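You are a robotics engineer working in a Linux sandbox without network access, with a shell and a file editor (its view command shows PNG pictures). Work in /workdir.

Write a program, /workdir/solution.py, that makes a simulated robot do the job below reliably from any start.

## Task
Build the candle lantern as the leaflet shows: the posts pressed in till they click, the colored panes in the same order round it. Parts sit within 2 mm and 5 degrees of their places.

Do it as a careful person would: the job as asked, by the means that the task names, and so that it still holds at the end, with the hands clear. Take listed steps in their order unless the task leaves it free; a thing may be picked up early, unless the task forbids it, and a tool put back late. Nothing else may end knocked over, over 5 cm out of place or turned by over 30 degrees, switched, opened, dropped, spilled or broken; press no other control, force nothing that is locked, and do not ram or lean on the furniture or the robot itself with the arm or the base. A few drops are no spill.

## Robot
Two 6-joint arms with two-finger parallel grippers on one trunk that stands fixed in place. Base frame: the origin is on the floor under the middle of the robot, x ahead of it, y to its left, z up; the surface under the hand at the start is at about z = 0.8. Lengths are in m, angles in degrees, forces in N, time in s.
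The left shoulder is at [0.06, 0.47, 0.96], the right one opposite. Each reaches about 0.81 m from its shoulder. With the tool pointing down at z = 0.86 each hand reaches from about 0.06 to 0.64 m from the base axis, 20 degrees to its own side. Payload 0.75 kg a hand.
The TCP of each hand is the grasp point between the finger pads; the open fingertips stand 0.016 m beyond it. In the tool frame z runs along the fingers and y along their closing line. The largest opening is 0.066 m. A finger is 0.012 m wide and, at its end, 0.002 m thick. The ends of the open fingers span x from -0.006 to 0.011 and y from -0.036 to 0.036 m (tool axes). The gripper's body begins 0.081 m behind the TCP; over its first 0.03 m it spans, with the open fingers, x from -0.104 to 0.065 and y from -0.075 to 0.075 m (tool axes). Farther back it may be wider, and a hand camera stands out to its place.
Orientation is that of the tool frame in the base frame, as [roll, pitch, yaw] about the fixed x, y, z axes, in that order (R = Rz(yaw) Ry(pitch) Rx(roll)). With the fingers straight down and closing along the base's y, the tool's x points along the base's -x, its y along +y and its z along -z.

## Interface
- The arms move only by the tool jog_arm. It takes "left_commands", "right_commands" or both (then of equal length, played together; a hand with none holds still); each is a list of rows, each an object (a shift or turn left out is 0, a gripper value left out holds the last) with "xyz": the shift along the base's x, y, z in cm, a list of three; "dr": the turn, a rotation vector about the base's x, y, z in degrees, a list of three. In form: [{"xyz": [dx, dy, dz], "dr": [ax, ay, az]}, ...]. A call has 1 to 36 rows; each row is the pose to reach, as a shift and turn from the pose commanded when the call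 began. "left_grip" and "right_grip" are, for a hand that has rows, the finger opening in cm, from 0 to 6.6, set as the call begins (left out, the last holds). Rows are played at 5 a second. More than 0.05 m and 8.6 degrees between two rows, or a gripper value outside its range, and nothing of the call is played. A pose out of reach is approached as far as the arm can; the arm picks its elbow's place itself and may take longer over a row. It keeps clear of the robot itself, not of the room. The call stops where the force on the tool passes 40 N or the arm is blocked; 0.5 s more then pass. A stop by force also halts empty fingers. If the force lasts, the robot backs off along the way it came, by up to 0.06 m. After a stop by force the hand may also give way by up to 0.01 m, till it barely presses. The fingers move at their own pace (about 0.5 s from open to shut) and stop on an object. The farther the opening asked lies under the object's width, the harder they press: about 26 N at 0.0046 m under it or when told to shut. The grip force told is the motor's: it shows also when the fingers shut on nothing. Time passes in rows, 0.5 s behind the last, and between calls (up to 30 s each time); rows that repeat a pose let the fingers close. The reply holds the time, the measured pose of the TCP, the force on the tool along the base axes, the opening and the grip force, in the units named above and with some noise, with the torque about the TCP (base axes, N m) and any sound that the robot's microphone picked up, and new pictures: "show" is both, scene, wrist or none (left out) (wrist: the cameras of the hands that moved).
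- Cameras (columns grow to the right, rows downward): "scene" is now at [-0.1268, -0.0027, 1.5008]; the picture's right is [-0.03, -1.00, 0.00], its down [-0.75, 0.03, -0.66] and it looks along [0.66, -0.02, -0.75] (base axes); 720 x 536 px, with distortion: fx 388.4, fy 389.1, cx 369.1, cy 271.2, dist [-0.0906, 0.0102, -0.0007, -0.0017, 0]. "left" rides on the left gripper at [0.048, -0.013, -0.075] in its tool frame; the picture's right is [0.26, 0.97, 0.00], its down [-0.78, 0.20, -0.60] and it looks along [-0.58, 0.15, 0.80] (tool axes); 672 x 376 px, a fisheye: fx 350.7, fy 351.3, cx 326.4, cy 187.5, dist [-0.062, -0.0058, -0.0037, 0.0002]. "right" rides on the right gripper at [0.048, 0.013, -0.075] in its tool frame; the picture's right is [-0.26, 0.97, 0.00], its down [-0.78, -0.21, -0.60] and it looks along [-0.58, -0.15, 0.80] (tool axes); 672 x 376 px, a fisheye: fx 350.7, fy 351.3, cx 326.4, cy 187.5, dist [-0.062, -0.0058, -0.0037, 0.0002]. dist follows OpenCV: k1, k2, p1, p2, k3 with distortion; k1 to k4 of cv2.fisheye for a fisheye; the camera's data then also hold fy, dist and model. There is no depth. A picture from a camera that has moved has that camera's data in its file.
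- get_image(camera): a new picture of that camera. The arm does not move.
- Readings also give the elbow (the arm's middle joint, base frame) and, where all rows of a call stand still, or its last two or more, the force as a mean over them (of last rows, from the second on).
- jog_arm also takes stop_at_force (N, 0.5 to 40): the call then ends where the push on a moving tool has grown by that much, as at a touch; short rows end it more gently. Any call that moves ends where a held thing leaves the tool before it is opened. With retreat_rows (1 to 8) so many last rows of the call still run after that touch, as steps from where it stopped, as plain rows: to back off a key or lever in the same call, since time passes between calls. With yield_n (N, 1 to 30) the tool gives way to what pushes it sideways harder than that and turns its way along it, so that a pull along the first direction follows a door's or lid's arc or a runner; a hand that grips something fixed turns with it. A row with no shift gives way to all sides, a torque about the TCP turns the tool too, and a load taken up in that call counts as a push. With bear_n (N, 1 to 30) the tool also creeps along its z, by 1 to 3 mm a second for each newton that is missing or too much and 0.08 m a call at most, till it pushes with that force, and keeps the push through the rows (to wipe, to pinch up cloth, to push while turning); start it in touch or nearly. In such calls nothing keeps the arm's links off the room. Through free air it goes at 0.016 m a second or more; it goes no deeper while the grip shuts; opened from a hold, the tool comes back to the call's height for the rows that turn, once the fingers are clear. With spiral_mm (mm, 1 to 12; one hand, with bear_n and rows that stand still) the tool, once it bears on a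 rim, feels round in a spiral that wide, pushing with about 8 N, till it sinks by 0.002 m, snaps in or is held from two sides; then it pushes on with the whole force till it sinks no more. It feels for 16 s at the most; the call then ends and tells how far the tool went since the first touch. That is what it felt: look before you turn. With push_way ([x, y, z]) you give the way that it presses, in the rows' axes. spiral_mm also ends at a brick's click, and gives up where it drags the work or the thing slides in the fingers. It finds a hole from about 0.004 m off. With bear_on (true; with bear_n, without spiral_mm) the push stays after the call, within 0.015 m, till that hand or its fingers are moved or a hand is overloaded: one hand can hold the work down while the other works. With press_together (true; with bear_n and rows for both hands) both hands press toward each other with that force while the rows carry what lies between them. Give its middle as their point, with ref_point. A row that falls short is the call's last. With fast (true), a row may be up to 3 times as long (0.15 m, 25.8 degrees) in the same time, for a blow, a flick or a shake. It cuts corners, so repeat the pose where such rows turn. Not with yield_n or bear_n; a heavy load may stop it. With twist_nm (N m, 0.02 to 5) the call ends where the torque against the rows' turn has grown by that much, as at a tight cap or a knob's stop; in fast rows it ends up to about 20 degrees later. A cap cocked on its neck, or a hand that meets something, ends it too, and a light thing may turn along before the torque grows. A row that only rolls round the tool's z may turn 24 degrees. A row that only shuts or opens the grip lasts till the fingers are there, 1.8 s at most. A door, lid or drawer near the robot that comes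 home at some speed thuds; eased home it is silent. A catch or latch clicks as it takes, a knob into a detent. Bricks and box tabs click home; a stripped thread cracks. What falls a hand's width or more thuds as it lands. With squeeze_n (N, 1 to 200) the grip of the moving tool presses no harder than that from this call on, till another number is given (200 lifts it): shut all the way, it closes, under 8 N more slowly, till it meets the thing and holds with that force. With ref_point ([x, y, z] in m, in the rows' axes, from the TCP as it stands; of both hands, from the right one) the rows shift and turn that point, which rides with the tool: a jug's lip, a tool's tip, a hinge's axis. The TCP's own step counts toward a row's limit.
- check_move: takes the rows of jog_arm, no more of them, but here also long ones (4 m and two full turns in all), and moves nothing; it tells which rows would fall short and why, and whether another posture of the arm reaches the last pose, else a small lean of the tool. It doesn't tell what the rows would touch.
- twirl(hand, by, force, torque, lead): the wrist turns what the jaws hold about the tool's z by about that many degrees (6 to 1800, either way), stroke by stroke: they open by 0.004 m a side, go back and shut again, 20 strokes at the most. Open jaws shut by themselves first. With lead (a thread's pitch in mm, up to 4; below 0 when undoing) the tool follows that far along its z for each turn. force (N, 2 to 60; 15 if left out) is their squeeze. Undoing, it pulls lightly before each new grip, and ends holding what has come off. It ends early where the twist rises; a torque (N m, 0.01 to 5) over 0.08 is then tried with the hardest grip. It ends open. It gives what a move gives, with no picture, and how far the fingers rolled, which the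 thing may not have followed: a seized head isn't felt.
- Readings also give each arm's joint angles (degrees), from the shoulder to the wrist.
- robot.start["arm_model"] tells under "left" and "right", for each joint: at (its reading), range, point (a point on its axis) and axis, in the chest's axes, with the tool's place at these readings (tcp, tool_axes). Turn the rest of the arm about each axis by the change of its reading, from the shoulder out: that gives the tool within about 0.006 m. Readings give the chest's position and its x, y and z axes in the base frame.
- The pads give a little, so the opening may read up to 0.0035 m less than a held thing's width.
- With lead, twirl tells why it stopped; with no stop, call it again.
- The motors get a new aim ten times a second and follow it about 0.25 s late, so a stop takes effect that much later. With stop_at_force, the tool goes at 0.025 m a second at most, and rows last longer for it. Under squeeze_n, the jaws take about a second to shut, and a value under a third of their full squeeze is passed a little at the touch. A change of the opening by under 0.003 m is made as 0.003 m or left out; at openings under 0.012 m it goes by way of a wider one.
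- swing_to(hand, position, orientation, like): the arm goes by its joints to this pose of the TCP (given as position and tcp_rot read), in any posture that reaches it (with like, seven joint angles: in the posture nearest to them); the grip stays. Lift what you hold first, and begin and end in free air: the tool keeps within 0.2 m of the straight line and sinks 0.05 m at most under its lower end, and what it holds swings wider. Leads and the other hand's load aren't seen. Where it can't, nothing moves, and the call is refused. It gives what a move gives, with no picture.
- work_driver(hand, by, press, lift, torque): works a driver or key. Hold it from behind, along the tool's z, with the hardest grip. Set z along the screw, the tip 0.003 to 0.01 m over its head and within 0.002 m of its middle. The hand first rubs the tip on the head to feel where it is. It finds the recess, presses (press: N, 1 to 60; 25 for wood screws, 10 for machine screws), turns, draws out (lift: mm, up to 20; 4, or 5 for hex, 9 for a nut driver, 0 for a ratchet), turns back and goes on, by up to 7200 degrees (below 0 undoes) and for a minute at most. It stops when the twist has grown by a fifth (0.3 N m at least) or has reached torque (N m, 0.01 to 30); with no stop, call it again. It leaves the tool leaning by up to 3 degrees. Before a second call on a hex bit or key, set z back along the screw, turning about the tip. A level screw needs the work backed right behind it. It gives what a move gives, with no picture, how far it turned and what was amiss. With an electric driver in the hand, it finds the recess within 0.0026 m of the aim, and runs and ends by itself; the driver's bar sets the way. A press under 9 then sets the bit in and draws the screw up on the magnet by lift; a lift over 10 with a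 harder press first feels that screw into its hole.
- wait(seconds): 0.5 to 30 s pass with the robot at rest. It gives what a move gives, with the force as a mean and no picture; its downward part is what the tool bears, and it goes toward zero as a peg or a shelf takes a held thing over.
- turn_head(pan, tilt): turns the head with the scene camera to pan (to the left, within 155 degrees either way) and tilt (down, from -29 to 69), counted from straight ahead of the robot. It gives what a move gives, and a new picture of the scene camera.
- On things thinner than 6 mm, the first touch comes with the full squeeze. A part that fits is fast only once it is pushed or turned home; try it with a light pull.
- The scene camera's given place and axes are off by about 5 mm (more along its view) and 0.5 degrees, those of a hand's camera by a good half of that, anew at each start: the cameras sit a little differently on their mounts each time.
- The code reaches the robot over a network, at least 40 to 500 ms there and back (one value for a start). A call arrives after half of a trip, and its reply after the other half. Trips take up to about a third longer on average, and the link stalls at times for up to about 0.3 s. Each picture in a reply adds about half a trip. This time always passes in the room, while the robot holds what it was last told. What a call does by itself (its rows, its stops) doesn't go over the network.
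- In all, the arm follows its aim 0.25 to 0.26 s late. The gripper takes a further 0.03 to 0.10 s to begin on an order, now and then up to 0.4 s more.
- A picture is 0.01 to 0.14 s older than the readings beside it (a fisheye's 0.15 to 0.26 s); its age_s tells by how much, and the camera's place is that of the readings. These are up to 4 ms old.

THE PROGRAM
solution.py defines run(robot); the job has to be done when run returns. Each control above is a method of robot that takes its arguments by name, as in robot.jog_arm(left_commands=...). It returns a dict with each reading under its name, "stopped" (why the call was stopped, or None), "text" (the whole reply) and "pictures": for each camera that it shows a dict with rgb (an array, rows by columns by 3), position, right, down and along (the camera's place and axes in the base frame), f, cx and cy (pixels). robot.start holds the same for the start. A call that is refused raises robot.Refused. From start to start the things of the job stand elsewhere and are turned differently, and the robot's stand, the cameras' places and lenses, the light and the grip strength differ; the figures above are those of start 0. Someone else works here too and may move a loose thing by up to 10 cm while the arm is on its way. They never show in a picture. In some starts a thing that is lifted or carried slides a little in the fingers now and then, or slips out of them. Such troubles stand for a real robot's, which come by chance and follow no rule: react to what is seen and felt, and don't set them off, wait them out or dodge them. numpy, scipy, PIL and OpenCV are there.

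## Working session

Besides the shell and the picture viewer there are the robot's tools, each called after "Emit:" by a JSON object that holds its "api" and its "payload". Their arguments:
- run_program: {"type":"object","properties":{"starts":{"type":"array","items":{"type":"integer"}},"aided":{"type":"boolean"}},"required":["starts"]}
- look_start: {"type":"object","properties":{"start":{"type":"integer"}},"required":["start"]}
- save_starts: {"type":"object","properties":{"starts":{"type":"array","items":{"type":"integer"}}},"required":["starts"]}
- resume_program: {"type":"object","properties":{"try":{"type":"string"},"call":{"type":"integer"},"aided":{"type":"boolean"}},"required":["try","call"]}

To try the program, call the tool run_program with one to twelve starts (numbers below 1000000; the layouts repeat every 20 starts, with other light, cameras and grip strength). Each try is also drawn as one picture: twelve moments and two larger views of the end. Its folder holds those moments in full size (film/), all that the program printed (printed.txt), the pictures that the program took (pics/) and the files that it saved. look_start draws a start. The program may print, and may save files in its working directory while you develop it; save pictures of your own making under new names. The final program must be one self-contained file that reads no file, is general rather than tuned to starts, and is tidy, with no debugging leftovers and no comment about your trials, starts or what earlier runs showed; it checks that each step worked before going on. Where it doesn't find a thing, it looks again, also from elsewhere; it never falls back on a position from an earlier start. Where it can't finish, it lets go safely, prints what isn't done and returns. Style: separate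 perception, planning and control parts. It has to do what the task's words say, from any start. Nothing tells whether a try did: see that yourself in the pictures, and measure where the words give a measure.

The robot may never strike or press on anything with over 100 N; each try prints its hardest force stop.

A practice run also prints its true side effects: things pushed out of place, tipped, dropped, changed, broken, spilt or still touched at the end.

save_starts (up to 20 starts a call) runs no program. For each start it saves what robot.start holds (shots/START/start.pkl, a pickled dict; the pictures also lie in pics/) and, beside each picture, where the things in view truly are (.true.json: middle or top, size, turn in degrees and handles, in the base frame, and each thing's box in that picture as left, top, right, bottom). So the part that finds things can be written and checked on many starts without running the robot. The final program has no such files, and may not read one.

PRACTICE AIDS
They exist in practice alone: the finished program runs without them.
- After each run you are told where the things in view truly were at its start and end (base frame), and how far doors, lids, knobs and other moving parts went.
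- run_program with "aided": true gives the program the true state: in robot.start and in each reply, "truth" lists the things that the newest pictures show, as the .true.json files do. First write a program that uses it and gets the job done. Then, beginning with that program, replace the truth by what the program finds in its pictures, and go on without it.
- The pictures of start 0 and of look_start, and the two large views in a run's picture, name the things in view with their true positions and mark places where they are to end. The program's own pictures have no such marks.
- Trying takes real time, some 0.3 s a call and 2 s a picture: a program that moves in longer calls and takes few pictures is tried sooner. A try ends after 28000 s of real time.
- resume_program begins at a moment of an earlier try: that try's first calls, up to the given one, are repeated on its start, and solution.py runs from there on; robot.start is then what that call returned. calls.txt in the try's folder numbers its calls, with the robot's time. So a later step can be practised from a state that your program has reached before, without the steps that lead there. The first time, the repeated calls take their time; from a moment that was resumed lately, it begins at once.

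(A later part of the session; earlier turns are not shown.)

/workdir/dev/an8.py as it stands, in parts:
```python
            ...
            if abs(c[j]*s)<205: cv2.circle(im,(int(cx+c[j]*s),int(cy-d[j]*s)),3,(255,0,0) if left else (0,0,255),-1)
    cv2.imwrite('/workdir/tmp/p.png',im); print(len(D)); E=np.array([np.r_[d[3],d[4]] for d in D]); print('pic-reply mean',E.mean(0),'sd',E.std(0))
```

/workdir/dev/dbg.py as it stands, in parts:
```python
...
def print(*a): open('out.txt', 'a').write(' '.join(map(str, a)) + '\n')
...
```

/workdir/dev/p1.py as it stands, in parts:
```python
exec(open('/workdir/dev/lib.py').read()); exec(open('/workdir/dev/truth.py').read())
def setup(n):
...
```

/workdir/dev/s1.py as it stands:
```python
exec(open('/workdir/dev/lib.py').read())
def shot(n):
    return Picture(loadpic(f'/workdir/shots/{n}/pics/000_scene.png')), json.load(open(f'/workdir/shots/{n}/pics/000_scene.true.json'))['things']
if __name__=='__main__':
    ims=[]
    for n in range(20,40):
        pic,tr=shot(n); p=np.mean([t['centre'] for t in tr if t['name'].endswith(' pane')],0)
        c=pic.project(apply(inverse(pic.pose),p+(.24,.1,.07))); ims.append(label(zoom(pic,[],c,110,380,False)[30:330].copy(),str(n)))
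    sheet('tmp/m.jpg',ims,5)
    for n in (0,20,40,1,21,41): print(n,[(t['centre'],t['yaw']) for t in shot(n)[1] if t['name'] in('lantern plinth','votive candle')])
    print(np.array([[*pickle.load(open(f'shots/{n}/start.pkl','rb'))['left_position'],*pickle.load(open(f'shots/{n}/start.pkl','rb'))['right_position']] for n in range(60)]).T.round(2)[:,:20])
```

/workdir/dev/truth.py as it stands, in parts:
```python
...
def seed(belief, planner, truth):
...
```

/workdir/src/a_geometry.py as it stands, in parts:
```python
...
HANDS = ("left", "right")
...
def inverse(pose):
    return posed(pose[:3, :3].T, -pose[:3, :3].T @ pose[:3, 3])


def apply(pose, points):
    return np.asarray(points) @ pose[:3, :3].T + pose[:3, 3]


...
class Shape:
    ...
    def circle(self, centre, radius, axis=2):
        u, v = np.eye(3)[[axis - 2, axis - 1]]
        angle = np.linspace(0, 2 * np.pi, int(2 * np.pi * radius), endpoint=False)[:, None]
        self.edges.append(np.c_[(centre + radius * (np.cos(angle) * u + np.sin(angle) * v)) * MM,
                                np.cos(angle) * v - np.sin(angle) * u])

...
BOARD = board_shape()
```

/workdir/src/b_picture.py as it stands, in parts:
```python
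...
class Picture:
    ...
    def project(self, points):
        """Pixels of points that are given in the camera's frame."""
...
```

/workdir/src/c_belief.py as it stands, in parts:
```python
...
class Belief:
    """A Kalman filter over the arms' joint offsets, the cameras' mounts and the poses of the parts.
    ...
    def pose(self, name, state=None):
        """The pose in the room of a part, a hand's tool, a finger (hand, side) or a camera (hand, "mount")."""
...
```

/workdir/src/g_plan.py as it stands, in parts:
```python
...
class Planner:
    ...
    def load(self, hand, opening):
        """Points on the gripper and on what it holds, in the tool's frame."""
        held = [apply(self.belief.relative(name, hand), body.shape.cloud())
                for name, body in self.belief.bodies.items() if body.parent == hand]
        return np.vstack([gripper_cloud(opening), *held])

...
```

View /workdir/tmp/m.jpg

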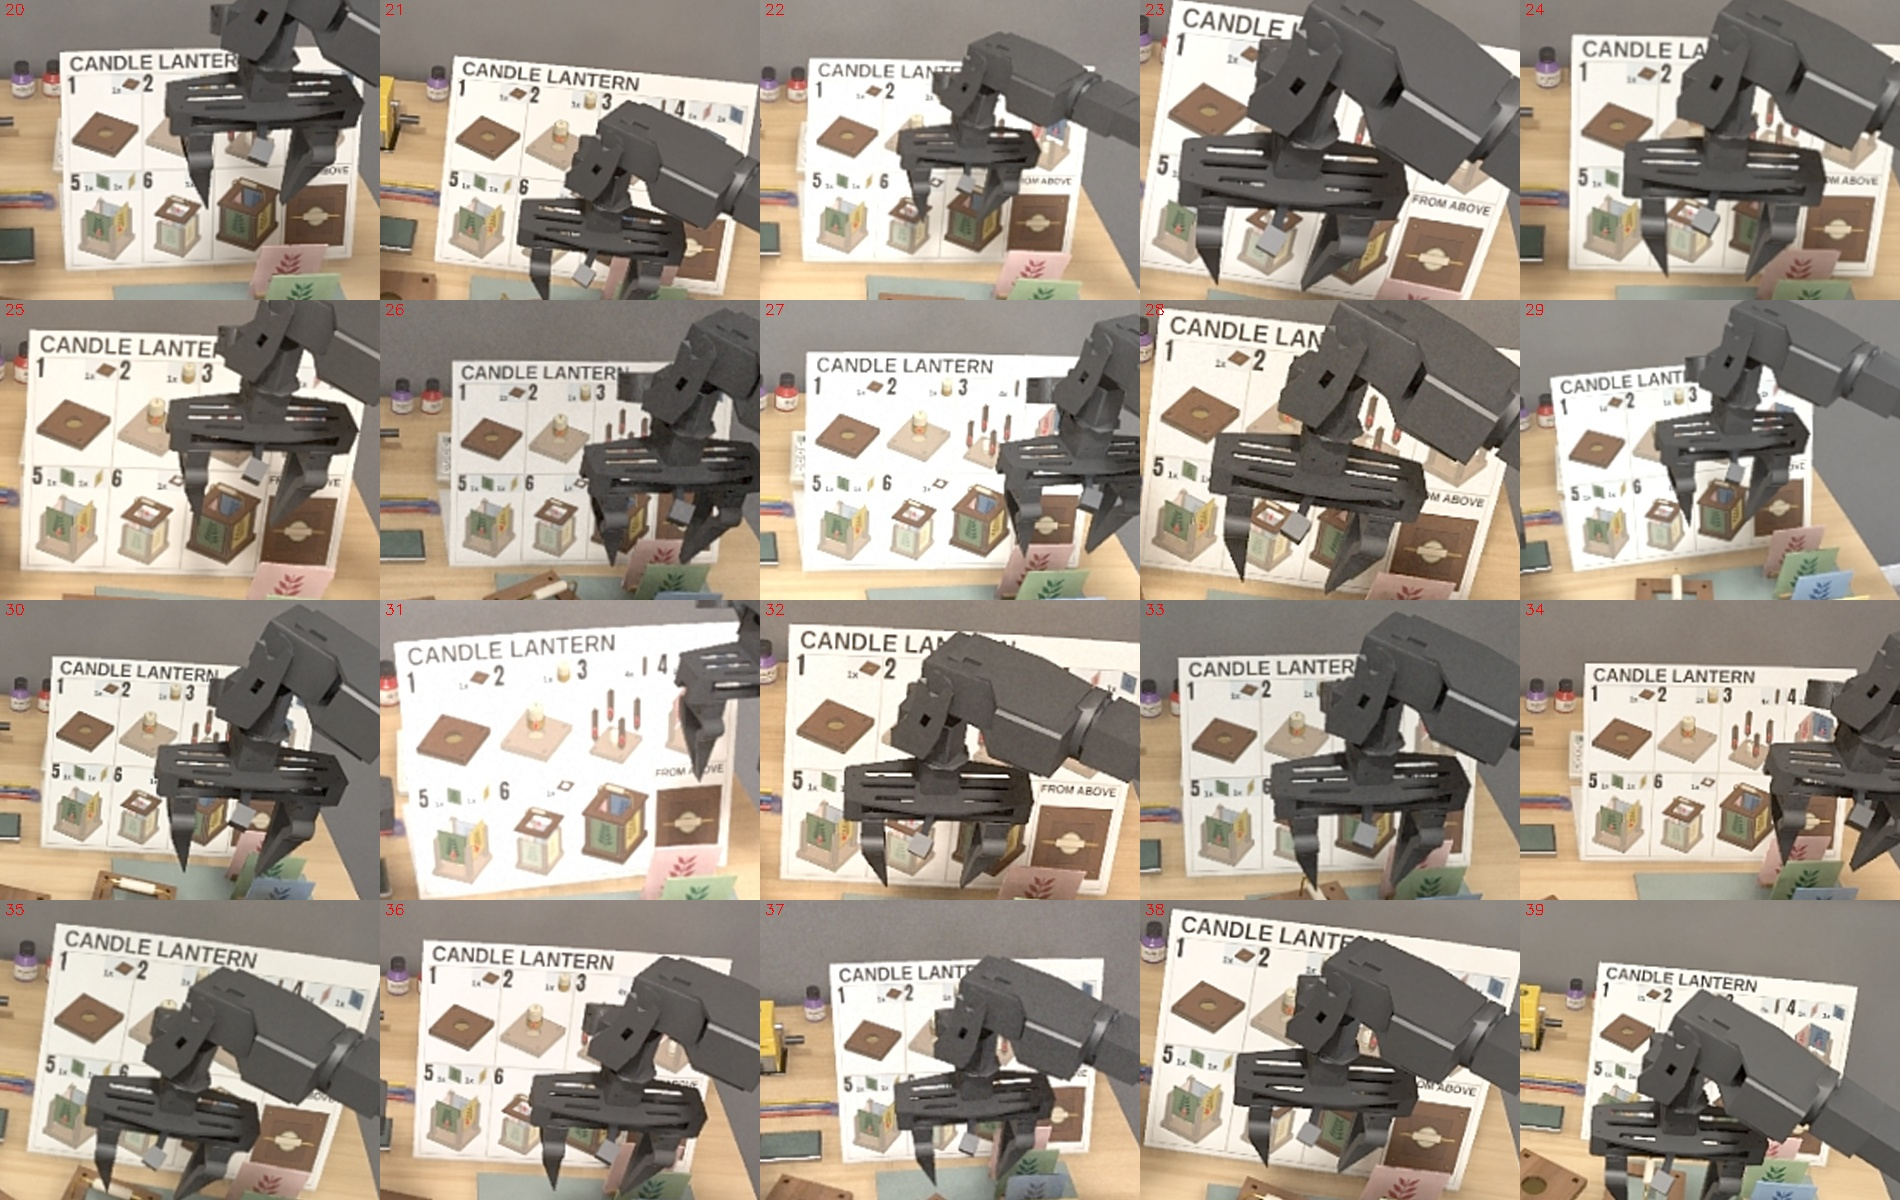

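```bash
cd /workdir && cat > dev/s2.py <<'EOF'
__name__='x'
exec(open('/workdir/dev/s1.py').read()); exec(open('/workdir/dev/truth.py').read())
def corners(sol):
    low,high,axis=sol
    if axis is None: return np.array(list(itertools.product(*zip(low,high))))
    a=np.linspace(0,2*np.pi,12,endpoint=False)[:,None]; u,v=np.eye(3)[[axis-2,axis-1]]; ring=(low+high)/2+(high-low)[axis-1]/2*(np.cos(a)*u+np.sin(a)*v); h=np.eye(3)[axis]*(high-low)/2
    return np.vstack([ring-h,ring+h])
CL=['table','mat','walnut','white','gold','pink','blue','green','yellow']
def labels(n):
    pic,tr=shot(n); V=inverse(pic.pose); items=[]
    class P: pass
    B=Belief({h:np.eye(4) for h in HANDS}); seed(B,P,tr)
    lab=np.full(pic.rgb.shape[:2],-1,np.int16)
    def paint(pts,c): cv2.fillConvexPoly(lab,cv2.convexHull(np.round(pic.project(apply(V,pts))*16).astype(np.int32)),c,8,4)
    bx=np.mean([b[0,3] for b in P.boards]); by=np.mean([b[1,3] for b in P.boards])
    for y in np.arange(-.5,.6,.1): paint(np.array([(bx+i,by+y+j,.8) for i in(-.09,.11) for j in (0,.1)]),0)
    for b in P.boards: paint(apply(b,corners(BOARD.solids[0])),1)
    paint(apply(P.boards[0],[(.055+i,j,z) for i in(-.02,.02) for j in(-.15,.15) for z in (0,.012)]),0)
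    for name,body in sorted(B.bodies.items(),key=lambda kv:-np.linalg.norm(kv[1].pose[:3,3]-pic.pose[:3,3])):
        tilt=[t['tilt'] for t in tr if t['name']=='votive candle'][0]
        for k,s in enumerate(body.shape.solids):
            c={'candle':(4,3)[k%2] if tilt<5 else -1,'top':2 if k<4 else 3 if k==4 else -1,'plinth':2,'post':2 if k!=1 else -1}.get(name.split()[-1]) if not name.endswith('pane') else CL.index(name.split()[0])
            paint(apply(body.pose,corners(s)),c)
        if name=='plinth': paint(apply(body.pose,corners((np.array([-.021,-.021,-.001]),np.array([.021,.021,0]),2))),-1)
    rgb=pic.rgb; lg=np.log(rgb+8); wal=((lg[...,0]-lg[...,2]>.2)&(rgb[...,1]<.62*np.median(rgb[lab==0][:,1]))).astype(np.float32)-.5
    m=(lab==2).astype(np.float32); r=cv2.matchTemplate(wal,m[10:-10,10:-10],cv2.TM_CCORR); dy,dx=np.array(np.unravel_index(r.argmax(),r.shape))-10
    lab=np.roll(lab,(dy,dx),(0,1)); core=(cv2.erode(lab,np.ones((3,3)))==cv2.dilate(lab,np.ones((3,3))))
    arm=cv2.dilate(((np.ptp(lg,axis=2)<.16)&(rgb.mean(2)<.55*np.median(rgb[lab==0]))).astype(np.uint8),np.ones((5,5)))>0
    return pic,np.where(core&~arm,lab,-1),(dx,dy)
if sys.argv[1:]==['go']:
    out=[]
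    for n in range(60):
        pic,lab,d=labels(n); out.append((pic.rgb[lab>=0].astype(np.uint8),lab[lab>=0]))
        if n%4==0: print(n,d,' '.join('%s%s'%(c[:2],np.median(pic.rgb[lab==k],0).astype(int).tolist() if (lab==k).any() else '') for k,c in enumerate(CL)).replace(', ',','))
    pickle.dump(out,open('tmp/col.pkl','wb'))
    cols=[(120,190,230),(150,150,110),(20,50,110),(200,200,200),(0,120,200),(200,100,255),(255,100,0),(0,170,0),(0,220,220)]
    im=np.full((600,1500,3),255,np.uint8); rnd=np.random.default_rng(0)
    for rgb,lab in out:
        lg=np.log(rgb+8.); lg-=np.median(lg[lab==0],0)
        for k in range(9):
            for v in rnd.permutation(lg[lab==k])[:25]:
                cv2.circle(im,(int(350+500*(v[0]-v[1])),int(400-400*(v[2]-v[1]))),1,cols[k],-1); cv2.circle(im,(int(1150+500*(v[0]-v[1])),int(120-280*v[1])),1,cols[k],-1)
    cv2.imwrite('tmp/p.png',im)
EOF
python3 dev/s2.py go
```

```text
0 (np.int64(4), np.int64(1)) ta[241,196,137] ma[156,165,148] wa[145,101,67] wh[223,208,170] go[62,50,15] pi[143,109,94] bl[119,141,161] gr[121,133,93] ye[237,206,113]
4 (np.int64(-1), np.int64(-1)) ta[214,180,132] ma[135,150,141] wa[131,95,67] wh[185,181,154] go[72,64,24] pi[134,107,97] bl[113,140,165] gr[116,139,105] ye[226,205,119]
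8 (np.int64(-3), np.int64(-1)) ta[209,167,115] ma[128,136,120] wa[114,79,52] wh[176,162,130] go[57,42,11] pi[128,93,80] bl[100,118,136] gr[109,121,85] ye[207,179,98]
12 (np.int64(-3), np.int64(3)) ta[205,168,124] ma[129,139,131] wa[124,86,60] wh[241,231,211] go pi[107,81,71] bl[103,124,149] gr[97,111,82] ye[211,185,106]
16 (np.int64(2), np.int64(-2)) ta[222,181,128] ma[134,145,130] wa[123,87,58] wh[218,205,170] go[72,59,22] pi[122,94,81] bl[93,107,118] gr[77,88,66] ye[213,186,104]
20 (np.int64(2), np.int64(-3)) ta[210,168,119] ma[131,139,127] wa[120,82,56] wh[189,174,145] go[53,41,13] pi[139,106,95] bl[97,115,134] gr[106,119,87] ye[200,171,95]
24 (np.int64(1), np.int64(-7)) ta[220,176,123] ma[132,140,125] wa[131,90,60] wh[189,175,142] go[83,70,27] pi[118,88,75] bl[100,119,138] gr[85,93,64] ye[226,195,108]
28 (np.int64(0), np.int64(-6)) ta[229,180,121] ma[143,145,124] wa[131,88,55] wh[185,163,125] go[55,41,10] pi[128,93,76] bl[119,134,141] gr[105,111,79] ye[224,188,104]
32 (np.int64(-4), np.int64(-1)) ta[241,186,128] ma[149,149,130] wa[152,99,64] wh[255,251,220] go pi[124,86,70] bl[126,138,152] gr[119,126,88] ye[242,201,109]
36 (np.int64(0), np.int64(-5)) ta[223,174,123] ma[136,140,126] wa[98,64,42] wh[254,239,213] go[85,66,23] pi[121,87,76] bl[94,100,107] gr[69,74,54] ye[224,187,104]
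40 (np.int64(-1), np.int64(0)) ta[222,184,133] ma[139,152,140] wa[129,92,63] wh[205,197,166] go[55,45,13] pi[172,139,127] bl[104,128,150] gr[114,132,97] ye[215,191,108]
44 (np.int64(0), np.int64(0)) ta[194,163,118] ma[121,135,125] wa[119,87,60] wh[172,167,140] go[64,60,33] pi[115,91,81] bl[100,124,143] gr[95,111,81] ye[208,188,109]
48 (np.int64(-1), np.int64(0)) ta[233,184,130] ma[145,150,136] wa[132,89,60] wh[189,170,137] go[59,44,12] pi[118,86,71] bl[116,134,154] gr[97,107,78] ye[233,199,110]
52 (np.int64(0), np.int64(-1)) ta[235,183,129] ma[149,153,137] wa[147,99,66] wh[255,254,235] go pi[143,106,92] bl[132,149,168] gr[132,143,104] ye[251,218,123]
56 (np.int64(0), np.int64(-5)) ta[253,209,148] ma[153,165,149] wa[144,101,68] wh[247,233,198] go[82,68,26] pi[224,179,165] bl[98,114,127] gr[78,92,68] ye[232,199,109]
```

View /workdir/tmp/p.png

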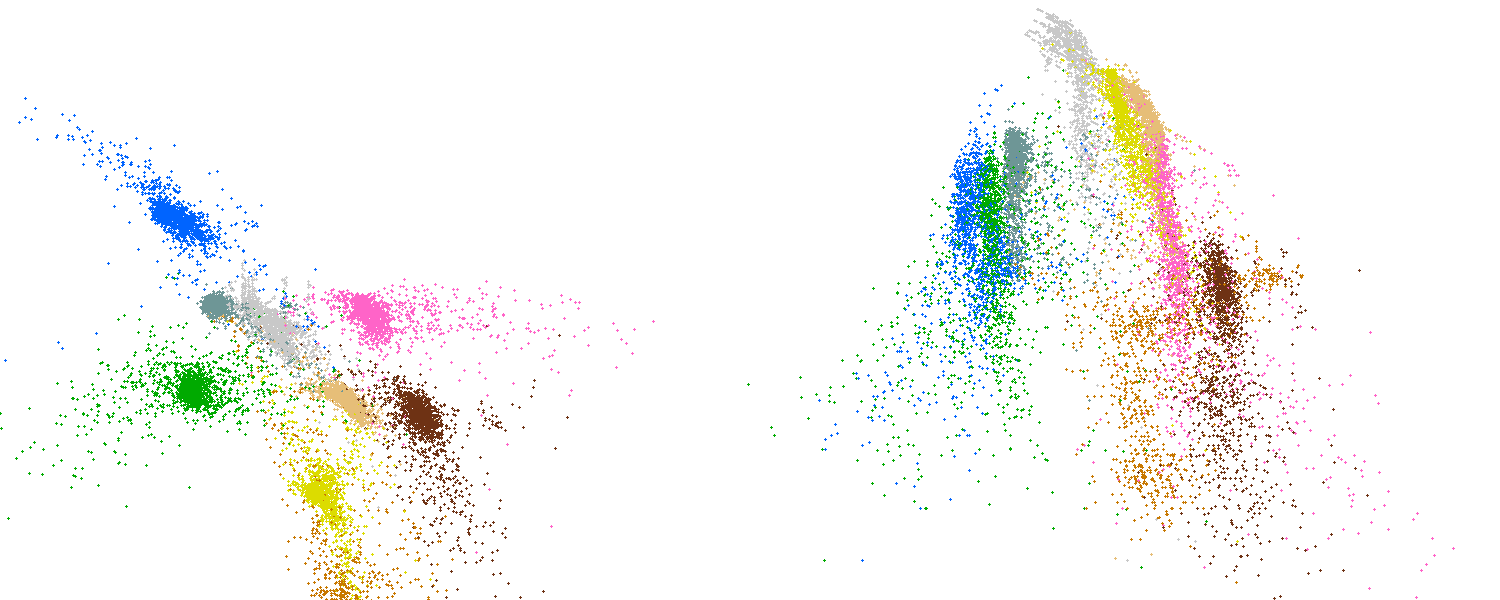

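```bash
cd /workdir && cat > dev/s3.py <<'EOF'
import pickle,numpy as np
np.set_printoptions(linewidth=200,suppress=True,precision=2)
CL=['table','mat','walnut','white','gold','pink','blue','green','yellow']
D=pickle.load(open('/workdir/tmp/col.pkl','rb'))
print('table medians'); print(np.array([np.median(r[l==0],0) for r,l in D]).T.astype(int))
for ref in (0,1):
  F=[[] for _ in CL]
  for rgb,lab in D:
    lg=np.log(rgb+8.); lg-=np.median(lg[lab==ref],0); f=np.c_[lg[:,0]-lg[:,1],lg[:,2]-lg[:,1],lg[:,1]]
    for k in range(9): F[k].append(f[lab==k])
  print('ref',CL[ref])
  for k,c in enumerate(CL):
    f=np.vstack(F[k]); m=np.median(f,0); print('  ',c,m,np.diff(np.percentile(f,[16,84],axis=0),axis=0)[0]/2,'shot-to-shot',np.std([np.median(x,0) for x in F[k] if len(x)>20],0))
EOF
python3 dev/s3.py
```

```text
table medians
[[241 212 205 239 214 223 236 209 209 240 211 199 205 225 253 233 222 203 221 232 210 220 245 213 220 224 194 254 229 232 216 254 241 199 223 218 223 232 216 234 222 211 234 239 194 219 211 233 233
  205 236 250 235 219 240 225 253 236 241 208]
 [196 167 171 192 180 178 190 168 167 192 170 161 168 186 205 187 181 165 182 176 168 172 196 169 176 174 155 222 180 190 174 233 186 162 175 175 174 184 172 190 184 164 189 196 163 180 167 184 184
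  168 188 200 183 180 196 181 209 200 197 168]
 [137 113 123 132 132 127 131 120 115 134 120 112 124 135 140 134 128 116 131 119 119 119 139 120 123 118 109 162 121 137 122 171 128 115 119 121 123 131 121 133 133 112 131 137 118 128 117 129 130
  119 132 140 129 130 141 126 148 144 143 119]]
ref table
   table [-0.01  0.    0.  ] [0.03 0.03 0.14] shot-to-shot [0. 0. 0.]
   mat [-0.27  0.24 -0.16] [0.02 0.01 0.14] shot-to-shot [0.02 0.   0.03]
   walnut [ 0.14 -0.04 -0.67] [0.03 0.06 0.27] shot-to-shot [0.02 0.01 0.08]
   white [-0.15  0.18  0.2 ] [0.04 0.05 0.19] shot-to-shot [0.03 0.04 0.14]
   gold [ 0.   -0.52 -0.79] [0.1  0.19 0.33] shot-to-shot [0.09 0.11 0.25]
   pink [ 0.05  0.21 -0.5 ] [0.05 0.04 0.3 ] shot-to-shot [0.02 0.02 0.18]
   blue [-0.36  0.46 -0.35] [0.03 0.04 0.19] shot-to-shot [0.03 0.03 0.12]
   green [-0.31  0.02 -0.43] [0.05 0.04 0.27] shot-to-shot [0.02 0.02 0.19]
   yellow [-0.05 -0.24 -0.01] [0.04 0.08 0.18] shot-to-shot [0.02 0.02 0.11]
ref mat
   table [ 0.26 -0.23  0.16] [0.03 0.03 0.15] shot-to-shot [0.02 0.01 0.03]
   mat [-0.  0.  0.] [0.01 0.01 0.13] shot-to-shot [0. 0. 0.]
   walnut [ 0.4  -0.28 -0.51] [0.03 0.06 0.28] shot-to-shot [0.01 0.01 0.08]
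   white [ 0.11 -0.06  0.35] [0.04 0.06 0.18] shot-to-shot [0.04 0.04 0.14]
   gold [ 0.26 -0.76 -0.63] [0.09 0.19 0.33] shot-to-shot [0.09 0.11 0.24]
   pink [ 0.31 -0.03 -0.33] [0.05 0.04 0.3 ] shot-to-shot [0.02 0.02 0.17]
   blue [-0.1   0.23 -0.17] [0.03 0.04 0.2 ] shot-to-shot [0.03 0.03 0.13]
   green [-0.05 -0.22 -0.26] [0.05 0.04 0.27] shot-to-shot [0.01 0.02 0.18]
   yellow [ 0.21 -0.47  0.15] [0.04 0.08 0.2 ] shot-to-shot [0.02 0.02 0.12]
```

```bash
cd /workdir && ls -la src dev && wc -l src/* && cat src/a_geometry.py
```

```text
dev:
total 228
drwxr-xr-x  2 agent agent 4096 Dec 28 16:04 .
drwxr-xr-x 10 agent agent 4096 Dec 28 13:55 ..
-rw-r--r--  1 agent agent 1050 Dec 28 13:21 an2.py
-rw-r--r--  1 agent agent  578 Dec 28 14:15 an3.py
-rw-r--r--  1 agent agent  425 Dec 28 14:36 an4.py
-rw-r--r--  1 agent agent 1038 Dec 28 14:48 an5.py
-rw-r--r--  1 agent agent  533 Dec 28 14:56 an6.py
-rw-r--r--  1 agent agent 1191 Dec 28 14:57 an7.py
-rw-r--r--  1 agent agent 1682 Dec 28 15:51 an8.py
-rw-r--r--  1 agent agent  623 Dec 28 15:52 an9.py
-rw-r--r--  1 agent agent  325 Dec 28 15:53 c1.py
-rw-r--r--  1 agent agent 1218 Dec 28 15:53 c2.py
-rw-r--r--  1 agent agent  718 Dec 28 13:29 crop.py
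-rw-r--r--  1 agent agent 3392 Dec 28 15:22 dbg.py
-rw-r--r--  1 agent agent 1368 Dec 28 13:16 e1.py
-rw-r--r--  1 agent agent  771 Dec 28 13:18 e2.py
-rw-r--r--  1 agent agent 1562 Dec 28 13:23 e3.py
-rw-r--r--  1 agent agent 1345 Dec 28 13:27 e4.py
-rw-r--r--  1 agent agent  640 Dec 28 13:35 e5.py
-rw-r--r--  1 agent agent 1729 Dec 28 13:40 e6.py
-rw-r--r--  1 agent agent 1675 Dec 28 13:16 explib.py
-rw-r--r--  1 agent agent 1619 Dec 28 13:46 f1.py
-rw-r--r--  1 agent agent  810 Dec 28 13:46 f2.py
-rw-r--r--  1 agent agent 2438 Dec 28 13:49 f3.py
-rw-r--r--  1 agent agent  762 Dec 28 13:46 grid.py
-rw-r--r--  1 agent agent  869 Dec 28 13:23 ja.py
-rw-r--r--  1 agent agent 3393 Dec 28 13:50 k1.py
-rw-r--r--  1 agent agent 1471 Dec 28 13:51 k2.py
-rw-r--r--  1 agent agent 1110 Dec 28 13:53 k3.py
-rw-r--r--  1 agent agent  607 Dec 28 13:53 k4.py
-rw-r--r--  1 agent agent 1135 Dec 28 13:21 kin0.py
-rw-r--r--  1 agent agent  895 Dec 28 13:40 kin1.py
-rw-r--r--  1 agent agent 3061 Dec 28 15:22 lib.py
-rw-r--r--  1 agent agent 1480 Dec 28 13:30 m1.py
-rw-r--r--  1 agent agent 1980 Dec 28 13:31 m2.py
-rw-r--r--  1 agent agent 1866 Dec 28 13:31 m3.py
-rw-r--r--  1 agent agent 1404 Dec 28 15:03 m4.py
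-rwxr-xr-x  1 agent agent  136 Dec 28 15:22 mk.sh
-rw-r--r--  1 agent agent 2280 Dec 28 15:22 mock.py
-rw-r--r--  1 agent agent  700 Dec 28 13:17 mont.py
-rw-r--r--  1 agent agent  727 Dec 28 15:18 p1.py
-rw-r--r--  1 agent agent  586 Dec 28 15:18 p2.py
-rw-r--r--  1 agent agent 1853 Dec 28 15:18 p3.py
-rw-r--r--  1 agent agent 1595 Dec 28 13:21 plot.py
-rw-r--r--  1 agent agent  848 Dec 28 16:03 s1.py
-rw-r--r--  1 agent agent 3277 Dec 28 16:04 s2.py
-rw-r--r--  1 agent agent  739 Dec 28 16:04 s3.py
-rw-r--r--  1 agent agent 1271 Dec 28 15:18 truth.py
-rw-r--r--  1 agent agent 5223 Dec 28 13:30 v0.py
-rw-r--r--  1 agent agent 2882 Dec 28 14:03 x1.py
-rw-r--r--  1 agent agent  789 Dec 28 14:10 x2.py
-rw-r--r--  1 agent agent 3568 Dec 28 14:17 x3.py
-rw-r--r--  1 agent agent  756 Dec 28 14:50 x4.py
-rw-r--r--  1 agent agent 1836 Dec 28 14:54 x5.py
-rw-r--r--  1 agent agent 1276 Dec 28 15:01 x6.py
-rw-r--r--  1 agent agent  279 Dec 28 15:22 y1.py

src:
total 88
drwxr-xr-x  2 agent agent  4096 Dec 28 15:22 .
drwxr-xr-x 10 agent agent  4096 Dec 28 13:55 ..
-rw-r--r--  1 agent agent 11767 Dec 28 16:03 a_geometry.py
-rw-r--r--  1 agent agent  4635 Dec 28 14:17 b_picture.py
-rw-r--r--  1 agent agent 14373 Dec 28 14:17 c_belief.py
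-rw-r--r--  1 agent agent 18527 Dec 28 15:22 g_plan.py
-rw-r--r--  1 agent agent  9867 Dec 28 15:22 m_arm.py
-rw-r--r--  1 agent agent 10316 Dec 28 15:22 p_job.py
  298 src/a_geometry.py
   80 src/b_picture.py
  289 src/c_belief.py
  340 src/g_plan.py
  217 src/m_arm.py
  209 src/p_job.py
 1433 total
"""Builds the candle lantern: candle, four posts, four panes, top.

Lengths are in metres and angles in radians unless a name says otherwise. A pose is a 4 x 4 matrix.
The file has five parts: geometry, perception, planning, control and the job itself.
"""
import itertools
from dataclasses import dataclass, replace

import cv2
import numpy as np
from scipy.spatial import ConvexHull
from scipy.spatial.transform import Rotation

# ======================================================================================
# Geometry: poses, the arms and the parts
# ======================================================================================

MM, DEG = 0.001, np.pi / 180
HANDS = ("left", "right")
X, Y, Z = np.eye(3)
CORNERS = ((1, 1), (-1, 1), (-1, -1), (1, -1))
TABLE, BOARD_TOP, PLINTH_TOP = 0.8, 0.808, 0.818


def unit(v):
    return v / (np.linalg.norm(v, axis=-1, keepdims=True) + 1e-12)


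def wrap(angle, period=2 * np.pi):
    return (angle + period / 2) % period - period / 2


def shift(x=0.0, y=0.0, z=0.0):
    pose = np.eye(4)
    pose[:3, 3] = x, y, z
    return pose


def turn(vector):
    pose = np.eye(4)
    pose[:3, :3] = cv2.Rodrigues(np.asarray(vector, float))[0]
    return pose


def posed(rotation, place):
    pose = shift(*place)
    pose[:3, :3] = rotation[:3, :3]
    return pose


def inverse(pose):
    return posed(pose[:3, :3].T, -pose[:3, :3].T @ pose[:3, 3])


def apply(pose, points):
    return np.asarray(points) @ pose[:3, :3].T + pose[:3, 3]


def nudge(step):
    """The pose of a six-vector: a shift, then a rotation vector."""
    return posed(turn(step[3:]), step[:3])


def step_of(pose):
    return np.r_[pose[:3, 3], Rotation.from_matrix(pose[:3, :3]).as_rotvec()]


def raised(pose, height):
    return shift(z=height) @ pose


def level(x, y, z, yaw):
    return posed(turn(Z * yaw), (x, y, z))


def yaw_of(pose):
    return np.arctan2(pose[1, 0], pose[0, 0])


def lean_of(pose):
    return np.arccos(np.clip(pose[2, 2], -1, 1))


def spread(across, up, tilt, yaw):
    """Standard deviations of a pose, from millimetres and degrees."""
    return np.array([across * MM, across * MM, up * MM, tilt * DEG, tilt * DEG, yaw * DEG])


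class Linkage:
    """Kinematics of one arm. Joints: shoulder pan, shoulder lift, elbow, and three of the wrist."""

    UPPER, OFFSET, FORE, HAND = 0.3, 0.06, 0.3, 0.2
    LOW = np.array([-165, -95, 22, -165, 12, -166]) * DEG
    HIGH = np.array([165, 67, 150, 165, 120, 166]) * DEG
    ROOMY = np.array([10, 5, 28, 90, 8, 25]) * DEG

    def __init__(self, hand):
        side = 1 if hand == "left" else -1
        self.shoulder = np.array([0.06, 0.47 * side, 0.96])
        self.axes = np.array([-side * Z, Y, Y, -side * Z, Y, -side * Z])
        self.links = [shift(*self.shoulder), shift(), shift(self.OFFSET, 0, self.UPPER),
                      shift(z=self.FORE), shift(), shift()]
        self.sense = -side

    def frames(self, joints):
        """The frame behind each joint, and the tool's frame last."""
        pose, frames = np.eye(4), []
        for link, axis, angle in zip(self.links, self.axes, joints):
            pose = pose @ link @ turn(axis * angle)
            frames.append(pose)
        return frames + [pose @ shift(z=self.HAND)]

    def tool(self, joints):
        return self.frames(joints)[-1]

    def jacobian(self, joints, point):
        """How a point that rides with the tool shifts and turns with each joint."""
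        frames = np.array(self.frames(joints)[:6])
        axes = np.einsum("nij,nj->ni", frames[:, :3, :3], self.axes)
        return np.c_[np.cross(axes, point - frames[:, :3, 3]), axes].T

    def solve(self, poses):
        """Joint angles for tool poses, elbow up. Out of reach, the elbow comes out below its limit."""
        wrist = poses[..., :3, 3] - self.HAND * poses[..., :3, 2] - self.shoulder
        x, y, z = np.moveaxis(wrist, -1, 0)
        upper, bend = np.hypot(self.UPPER, self.OFFSET), np.arctan2(self.OFFSET, self.UPPER)
        cosine = (np.sum(wrist ** 2, -1) - upper ** 2 - self.FORE ** 2) / (2 * upper * self.FORE)
        pan, elbow = np.arctan2(y, x), np.arccos(np.clip(cosine, -1, 1))
        upper_pitch = (np.arctan2(np.hypot(x, y), z)
                       - np.arctan2(self.FORE * np.sin(elbow), upper + self.FORE * np.cos(elbow)))
        pitch = upper_pitch + elbow
        along = np.stack([np.sin(pitch) * np.cos(pan), np.sin(pitch) * np.sin(pan), np.cos(pitch)], -1)
        across = np.stack([-np.sin(pan), np.cos(pan), 0 * pan], -1)
        rest = np.stack([np.cross(across, along), across, along], -2) @ poses[..., :3, :3]
        return np.stack([self.sense * pan, upper_pitch - bend, elbow + bend,
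                         self.sense * np.arctan2(rest[..., 1, 2], rest[..., 0, 2]),
                         np.arccos(np.clip(rest[..., 2, 2], -1, 1)),
                         self.sense * np.arctan2(rest[..., 2, 1], -rest[..., 2, 0])], -1)

    def strain(self, poses, spare=0.0):
        """A cost that grows toward the joints' limits; infinite without the spare share of room to them."""
        joints = self.solve(poses)
        room = np.minimum(joints - self.LOW, self.HIGH - joints) / self.ROOMY
        return np.where(room.min(-1) > spare, 2 * np.sum(np.maximum(1 - room, 0) ** 2, -1), np.inf)


class Shape:
    """The edges by which a part is recognised and the solids that hide things, given in millimetres."""

    def __init__(self):
        self.edges, self.solids = [], []

    @staticmethod
    def sampled(start, end):
        start, end = np.array(start, float), np.array(end, float)
        count = max(2, int(np.linalg.norm(end - start) - 1))
        along = (np.arange(count)[:, None] + 1) / (count + 1)
        return np.c_[(start + along * (end - start)) * MM, np.tile(unit(end - start), (count, 1))]

    def line(self, start, end):
        self.edges.append(self.sampled(start, end))

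    def rectangle(self, x, y, z, half_x, half_y):
        corners = [(x + i * half_x, y + j * half_y, z) for i, j in CORNERS]
        for k in range(4):
            self.line(corners[k - 1], corners[k])

    def circle(self, centre, radius, axis=2):
        u, v = np.eye(3)[[axis - 2, axis - 1]]
        angle = np.linspace(0, 2 * np.pi, int(2 * np.pi * radius), endpoint=False)[:, None]
        self.edges.append(np.c_[(centre + radius * (np.cos(angle) * u + np.sin(angle) * v)) * MM,
                                np.cos(angle) * v - np.sin(angle) * u])

    def solid(self, low, high, axis=None):
        """A box, or with an axis the cylinder inside it."""
        self.solids.append((np.array(low) * MM, np.array(high) * MM, axis))

    def box(self, half_x, half_y, bottom, top):
        self.solid((-half_x, -half_y, bottom), (half_x, half_y, top))
        for z in (bottom, top):
            self.rectangle(0, 0, z, half_x, half_y)
        for i, j in CORNERS:
            self.line((i * half_x, j * half_y, bottom), (i * half_x, j * half_y, top))

    def outline(self, eye):
        """Edge points a millimetre apart with their directions, the flanks of the cylinders included."""
        edges = list(self.edges)
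        for low, high, axis in self.solids:
            if axis is not None:
                way, centre, radius = np.eye(3)[axis], (low + high) / 2, (high - low)[axis - 1] / 2
                out = (eye - centre) * (1 - way)
                cosine = min(1.0, radius / np.linalg.norm(out))
                half = way * (high - low) / 2
                for side in (-1, 1):
                    flank = centre + radius * (cosine * unit(out) + side * np.sqrt(1 - cosine ** 2)
                                               * np.cross(way, unit(out)))
                    edges.append(self.sampled((flank - half) / MM, (flank + half) / MM))
        edges = np.vstack(edges)
        return edges[:, :3], edges[:, 3:]

    def cloud(self):
        """A thinned set of points on the part."""
        return self.outline(np.ones(3))[0][::7]

    def distance(self, points):
        """How near the points come to the solids; negative inside them."""
        low, high = np.array([solid[:2] for solid in self.solids]).transpose(1, 0, 2)
        points = points[np.all((points > low.min(0) - 0.04) & (points < high.max(0) + 0.04), axis=1), None]
        gaps = np.maximum(low - points, points - high)
        return np.min(np.linalg.norm(gaps.clip(0), axis=2) + gaps.max(2).clip(max=0), initial=0.04)

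    def hides(self, points, eye, margin):
        """Which points lie behind the solids, grown by the margin, as seen from the eye."""
        rays = eye - points + 1e-9
        hidden = np.zeros(len(points), bool)
        for low, high, axis in self.solids:
            near, far = np.sort([(low - margin - points) / rays, (high + margin - points) / rays], axis=0)
            enter, leave = np.maximum(near.max(1), 0), np.minimum(far.min(1), 1)
            if axis is not None:
                across = 1 - np.eye(3)[axis]
                start, way = (points - (low + high) / 2) * across, rays * across
                nearest = np.clip(-np.sum(start * way, 1) / np.sum(way * way, 1), enter, leave)
                gap = np.linalg.norm(start + nearest[:, None] * way, axis=1)
                leave = np.where(gap < (high - low)[axis - 1] / 2 + margin, leave, -1)
            hidden |= leave > enter
        return hidden


def plinth_shape():
    """Origin: the middle of the upper face."""
    shape = Shape()
    shape.box(62, 62, -18, 0)
    shape.circle((0, 0, 0), 20.85)
    for i, j in CORNERS:
        shape.rectangle(48 * i, 48 * j, 0, 4.85, 4.85)
    return shape


def post_shape():
    """Origin: the middle of the shoulder above the tenon."""
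    shape = Shape()
    shape.solid((-4, -4, 0), (4, 4, 100))
    shape.solid((-3, -3, 100), (3, 3, 107), axis=2)
    shape.box(4.5, 4.5, -10, 0)
    for i, j in CORNERS:
        shape.solid(*np.sort([(2.05 * i, 2.05 * j, 0), (8 * i, 8 * j, 100)], axis=0))
        for x, y in ((8 * i, 2.05 * j), (2.05 * i, 8 * j), (8 * i, 8 * j)):
            shape.line((x, y, 0), (x, y, 100))
        for z in (0, 100):
            shape.line((8 * i, 2.05 * j, z), (8 * i, 8 * j, z))
            shape.line((2.05 * i, 8 * j, z), (8 * i, 8 * j, z))
    return shape


def pane_shape():
    """Origin: the middle of the lower edge; x runs along it."""
    shape = Shape()
    shape.box(43, 1.5, 0, 98)
    return shape


def top_shape():
    """Origin: the middle of the underside; the handle lies along x."""
    shape = Shape()
    for z in (0, 8):
        shape.rectangle(0, 0, z, 62, 62)
        shape.rectangle(0, 0, z, 36, 36)
    for low, high in (((36, -62), (62, 62)), ((-62, -62), (-36, 62)), ((-62, 36), (62, 62)), ((-62, -62), (62, -36))):
        shape.solid((*low, 0), (*high, 8))
    for i, j in CORNERS:
        shape.circle((48 * i, 48 * j, 8), 3.8)
    shape.solid((-25, -7, 43), (25, 7, 57), axis=0)
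    for side in (-1, 1):
        shape.circle((25 * side, 0, 50), 7, axis=0)
        shape.solid(*np.sort([(25 * side, -2, 47), (50 * side, 2, 52)], axis=0))
        shape.solid(*np.sort([(45 * side, -2, 8), (50 * side, 2, 47)], axis=0))
    return shape


def candle_shape():
    """Origin: the middle of the underside."""
    shape = Shape()
    shape.solid((-20, -20, 0), (20, 20, 22), axis=2)
    shape.solid((-19, -19, 22), (19, 19, 47), axis=2)
    for z, radius in ((0, 20), (22, 19), (48.3, 17.5)):
        shape.circle((0, 0, z), radius)
    return shape


def board_shape():
    """The mat under a rack. Origin: the middle of the upper face; its long sides lie along y."""
    shape = Shape()
    shape.box(102.5, 160, -8, 0)
    return shape


PLINTH, POST, PANE, TOP, CANDLE = plinth_shape(), post_shape(), pane_shape(), top_shape(), candle_shape()
BOARD = board_shape()
```

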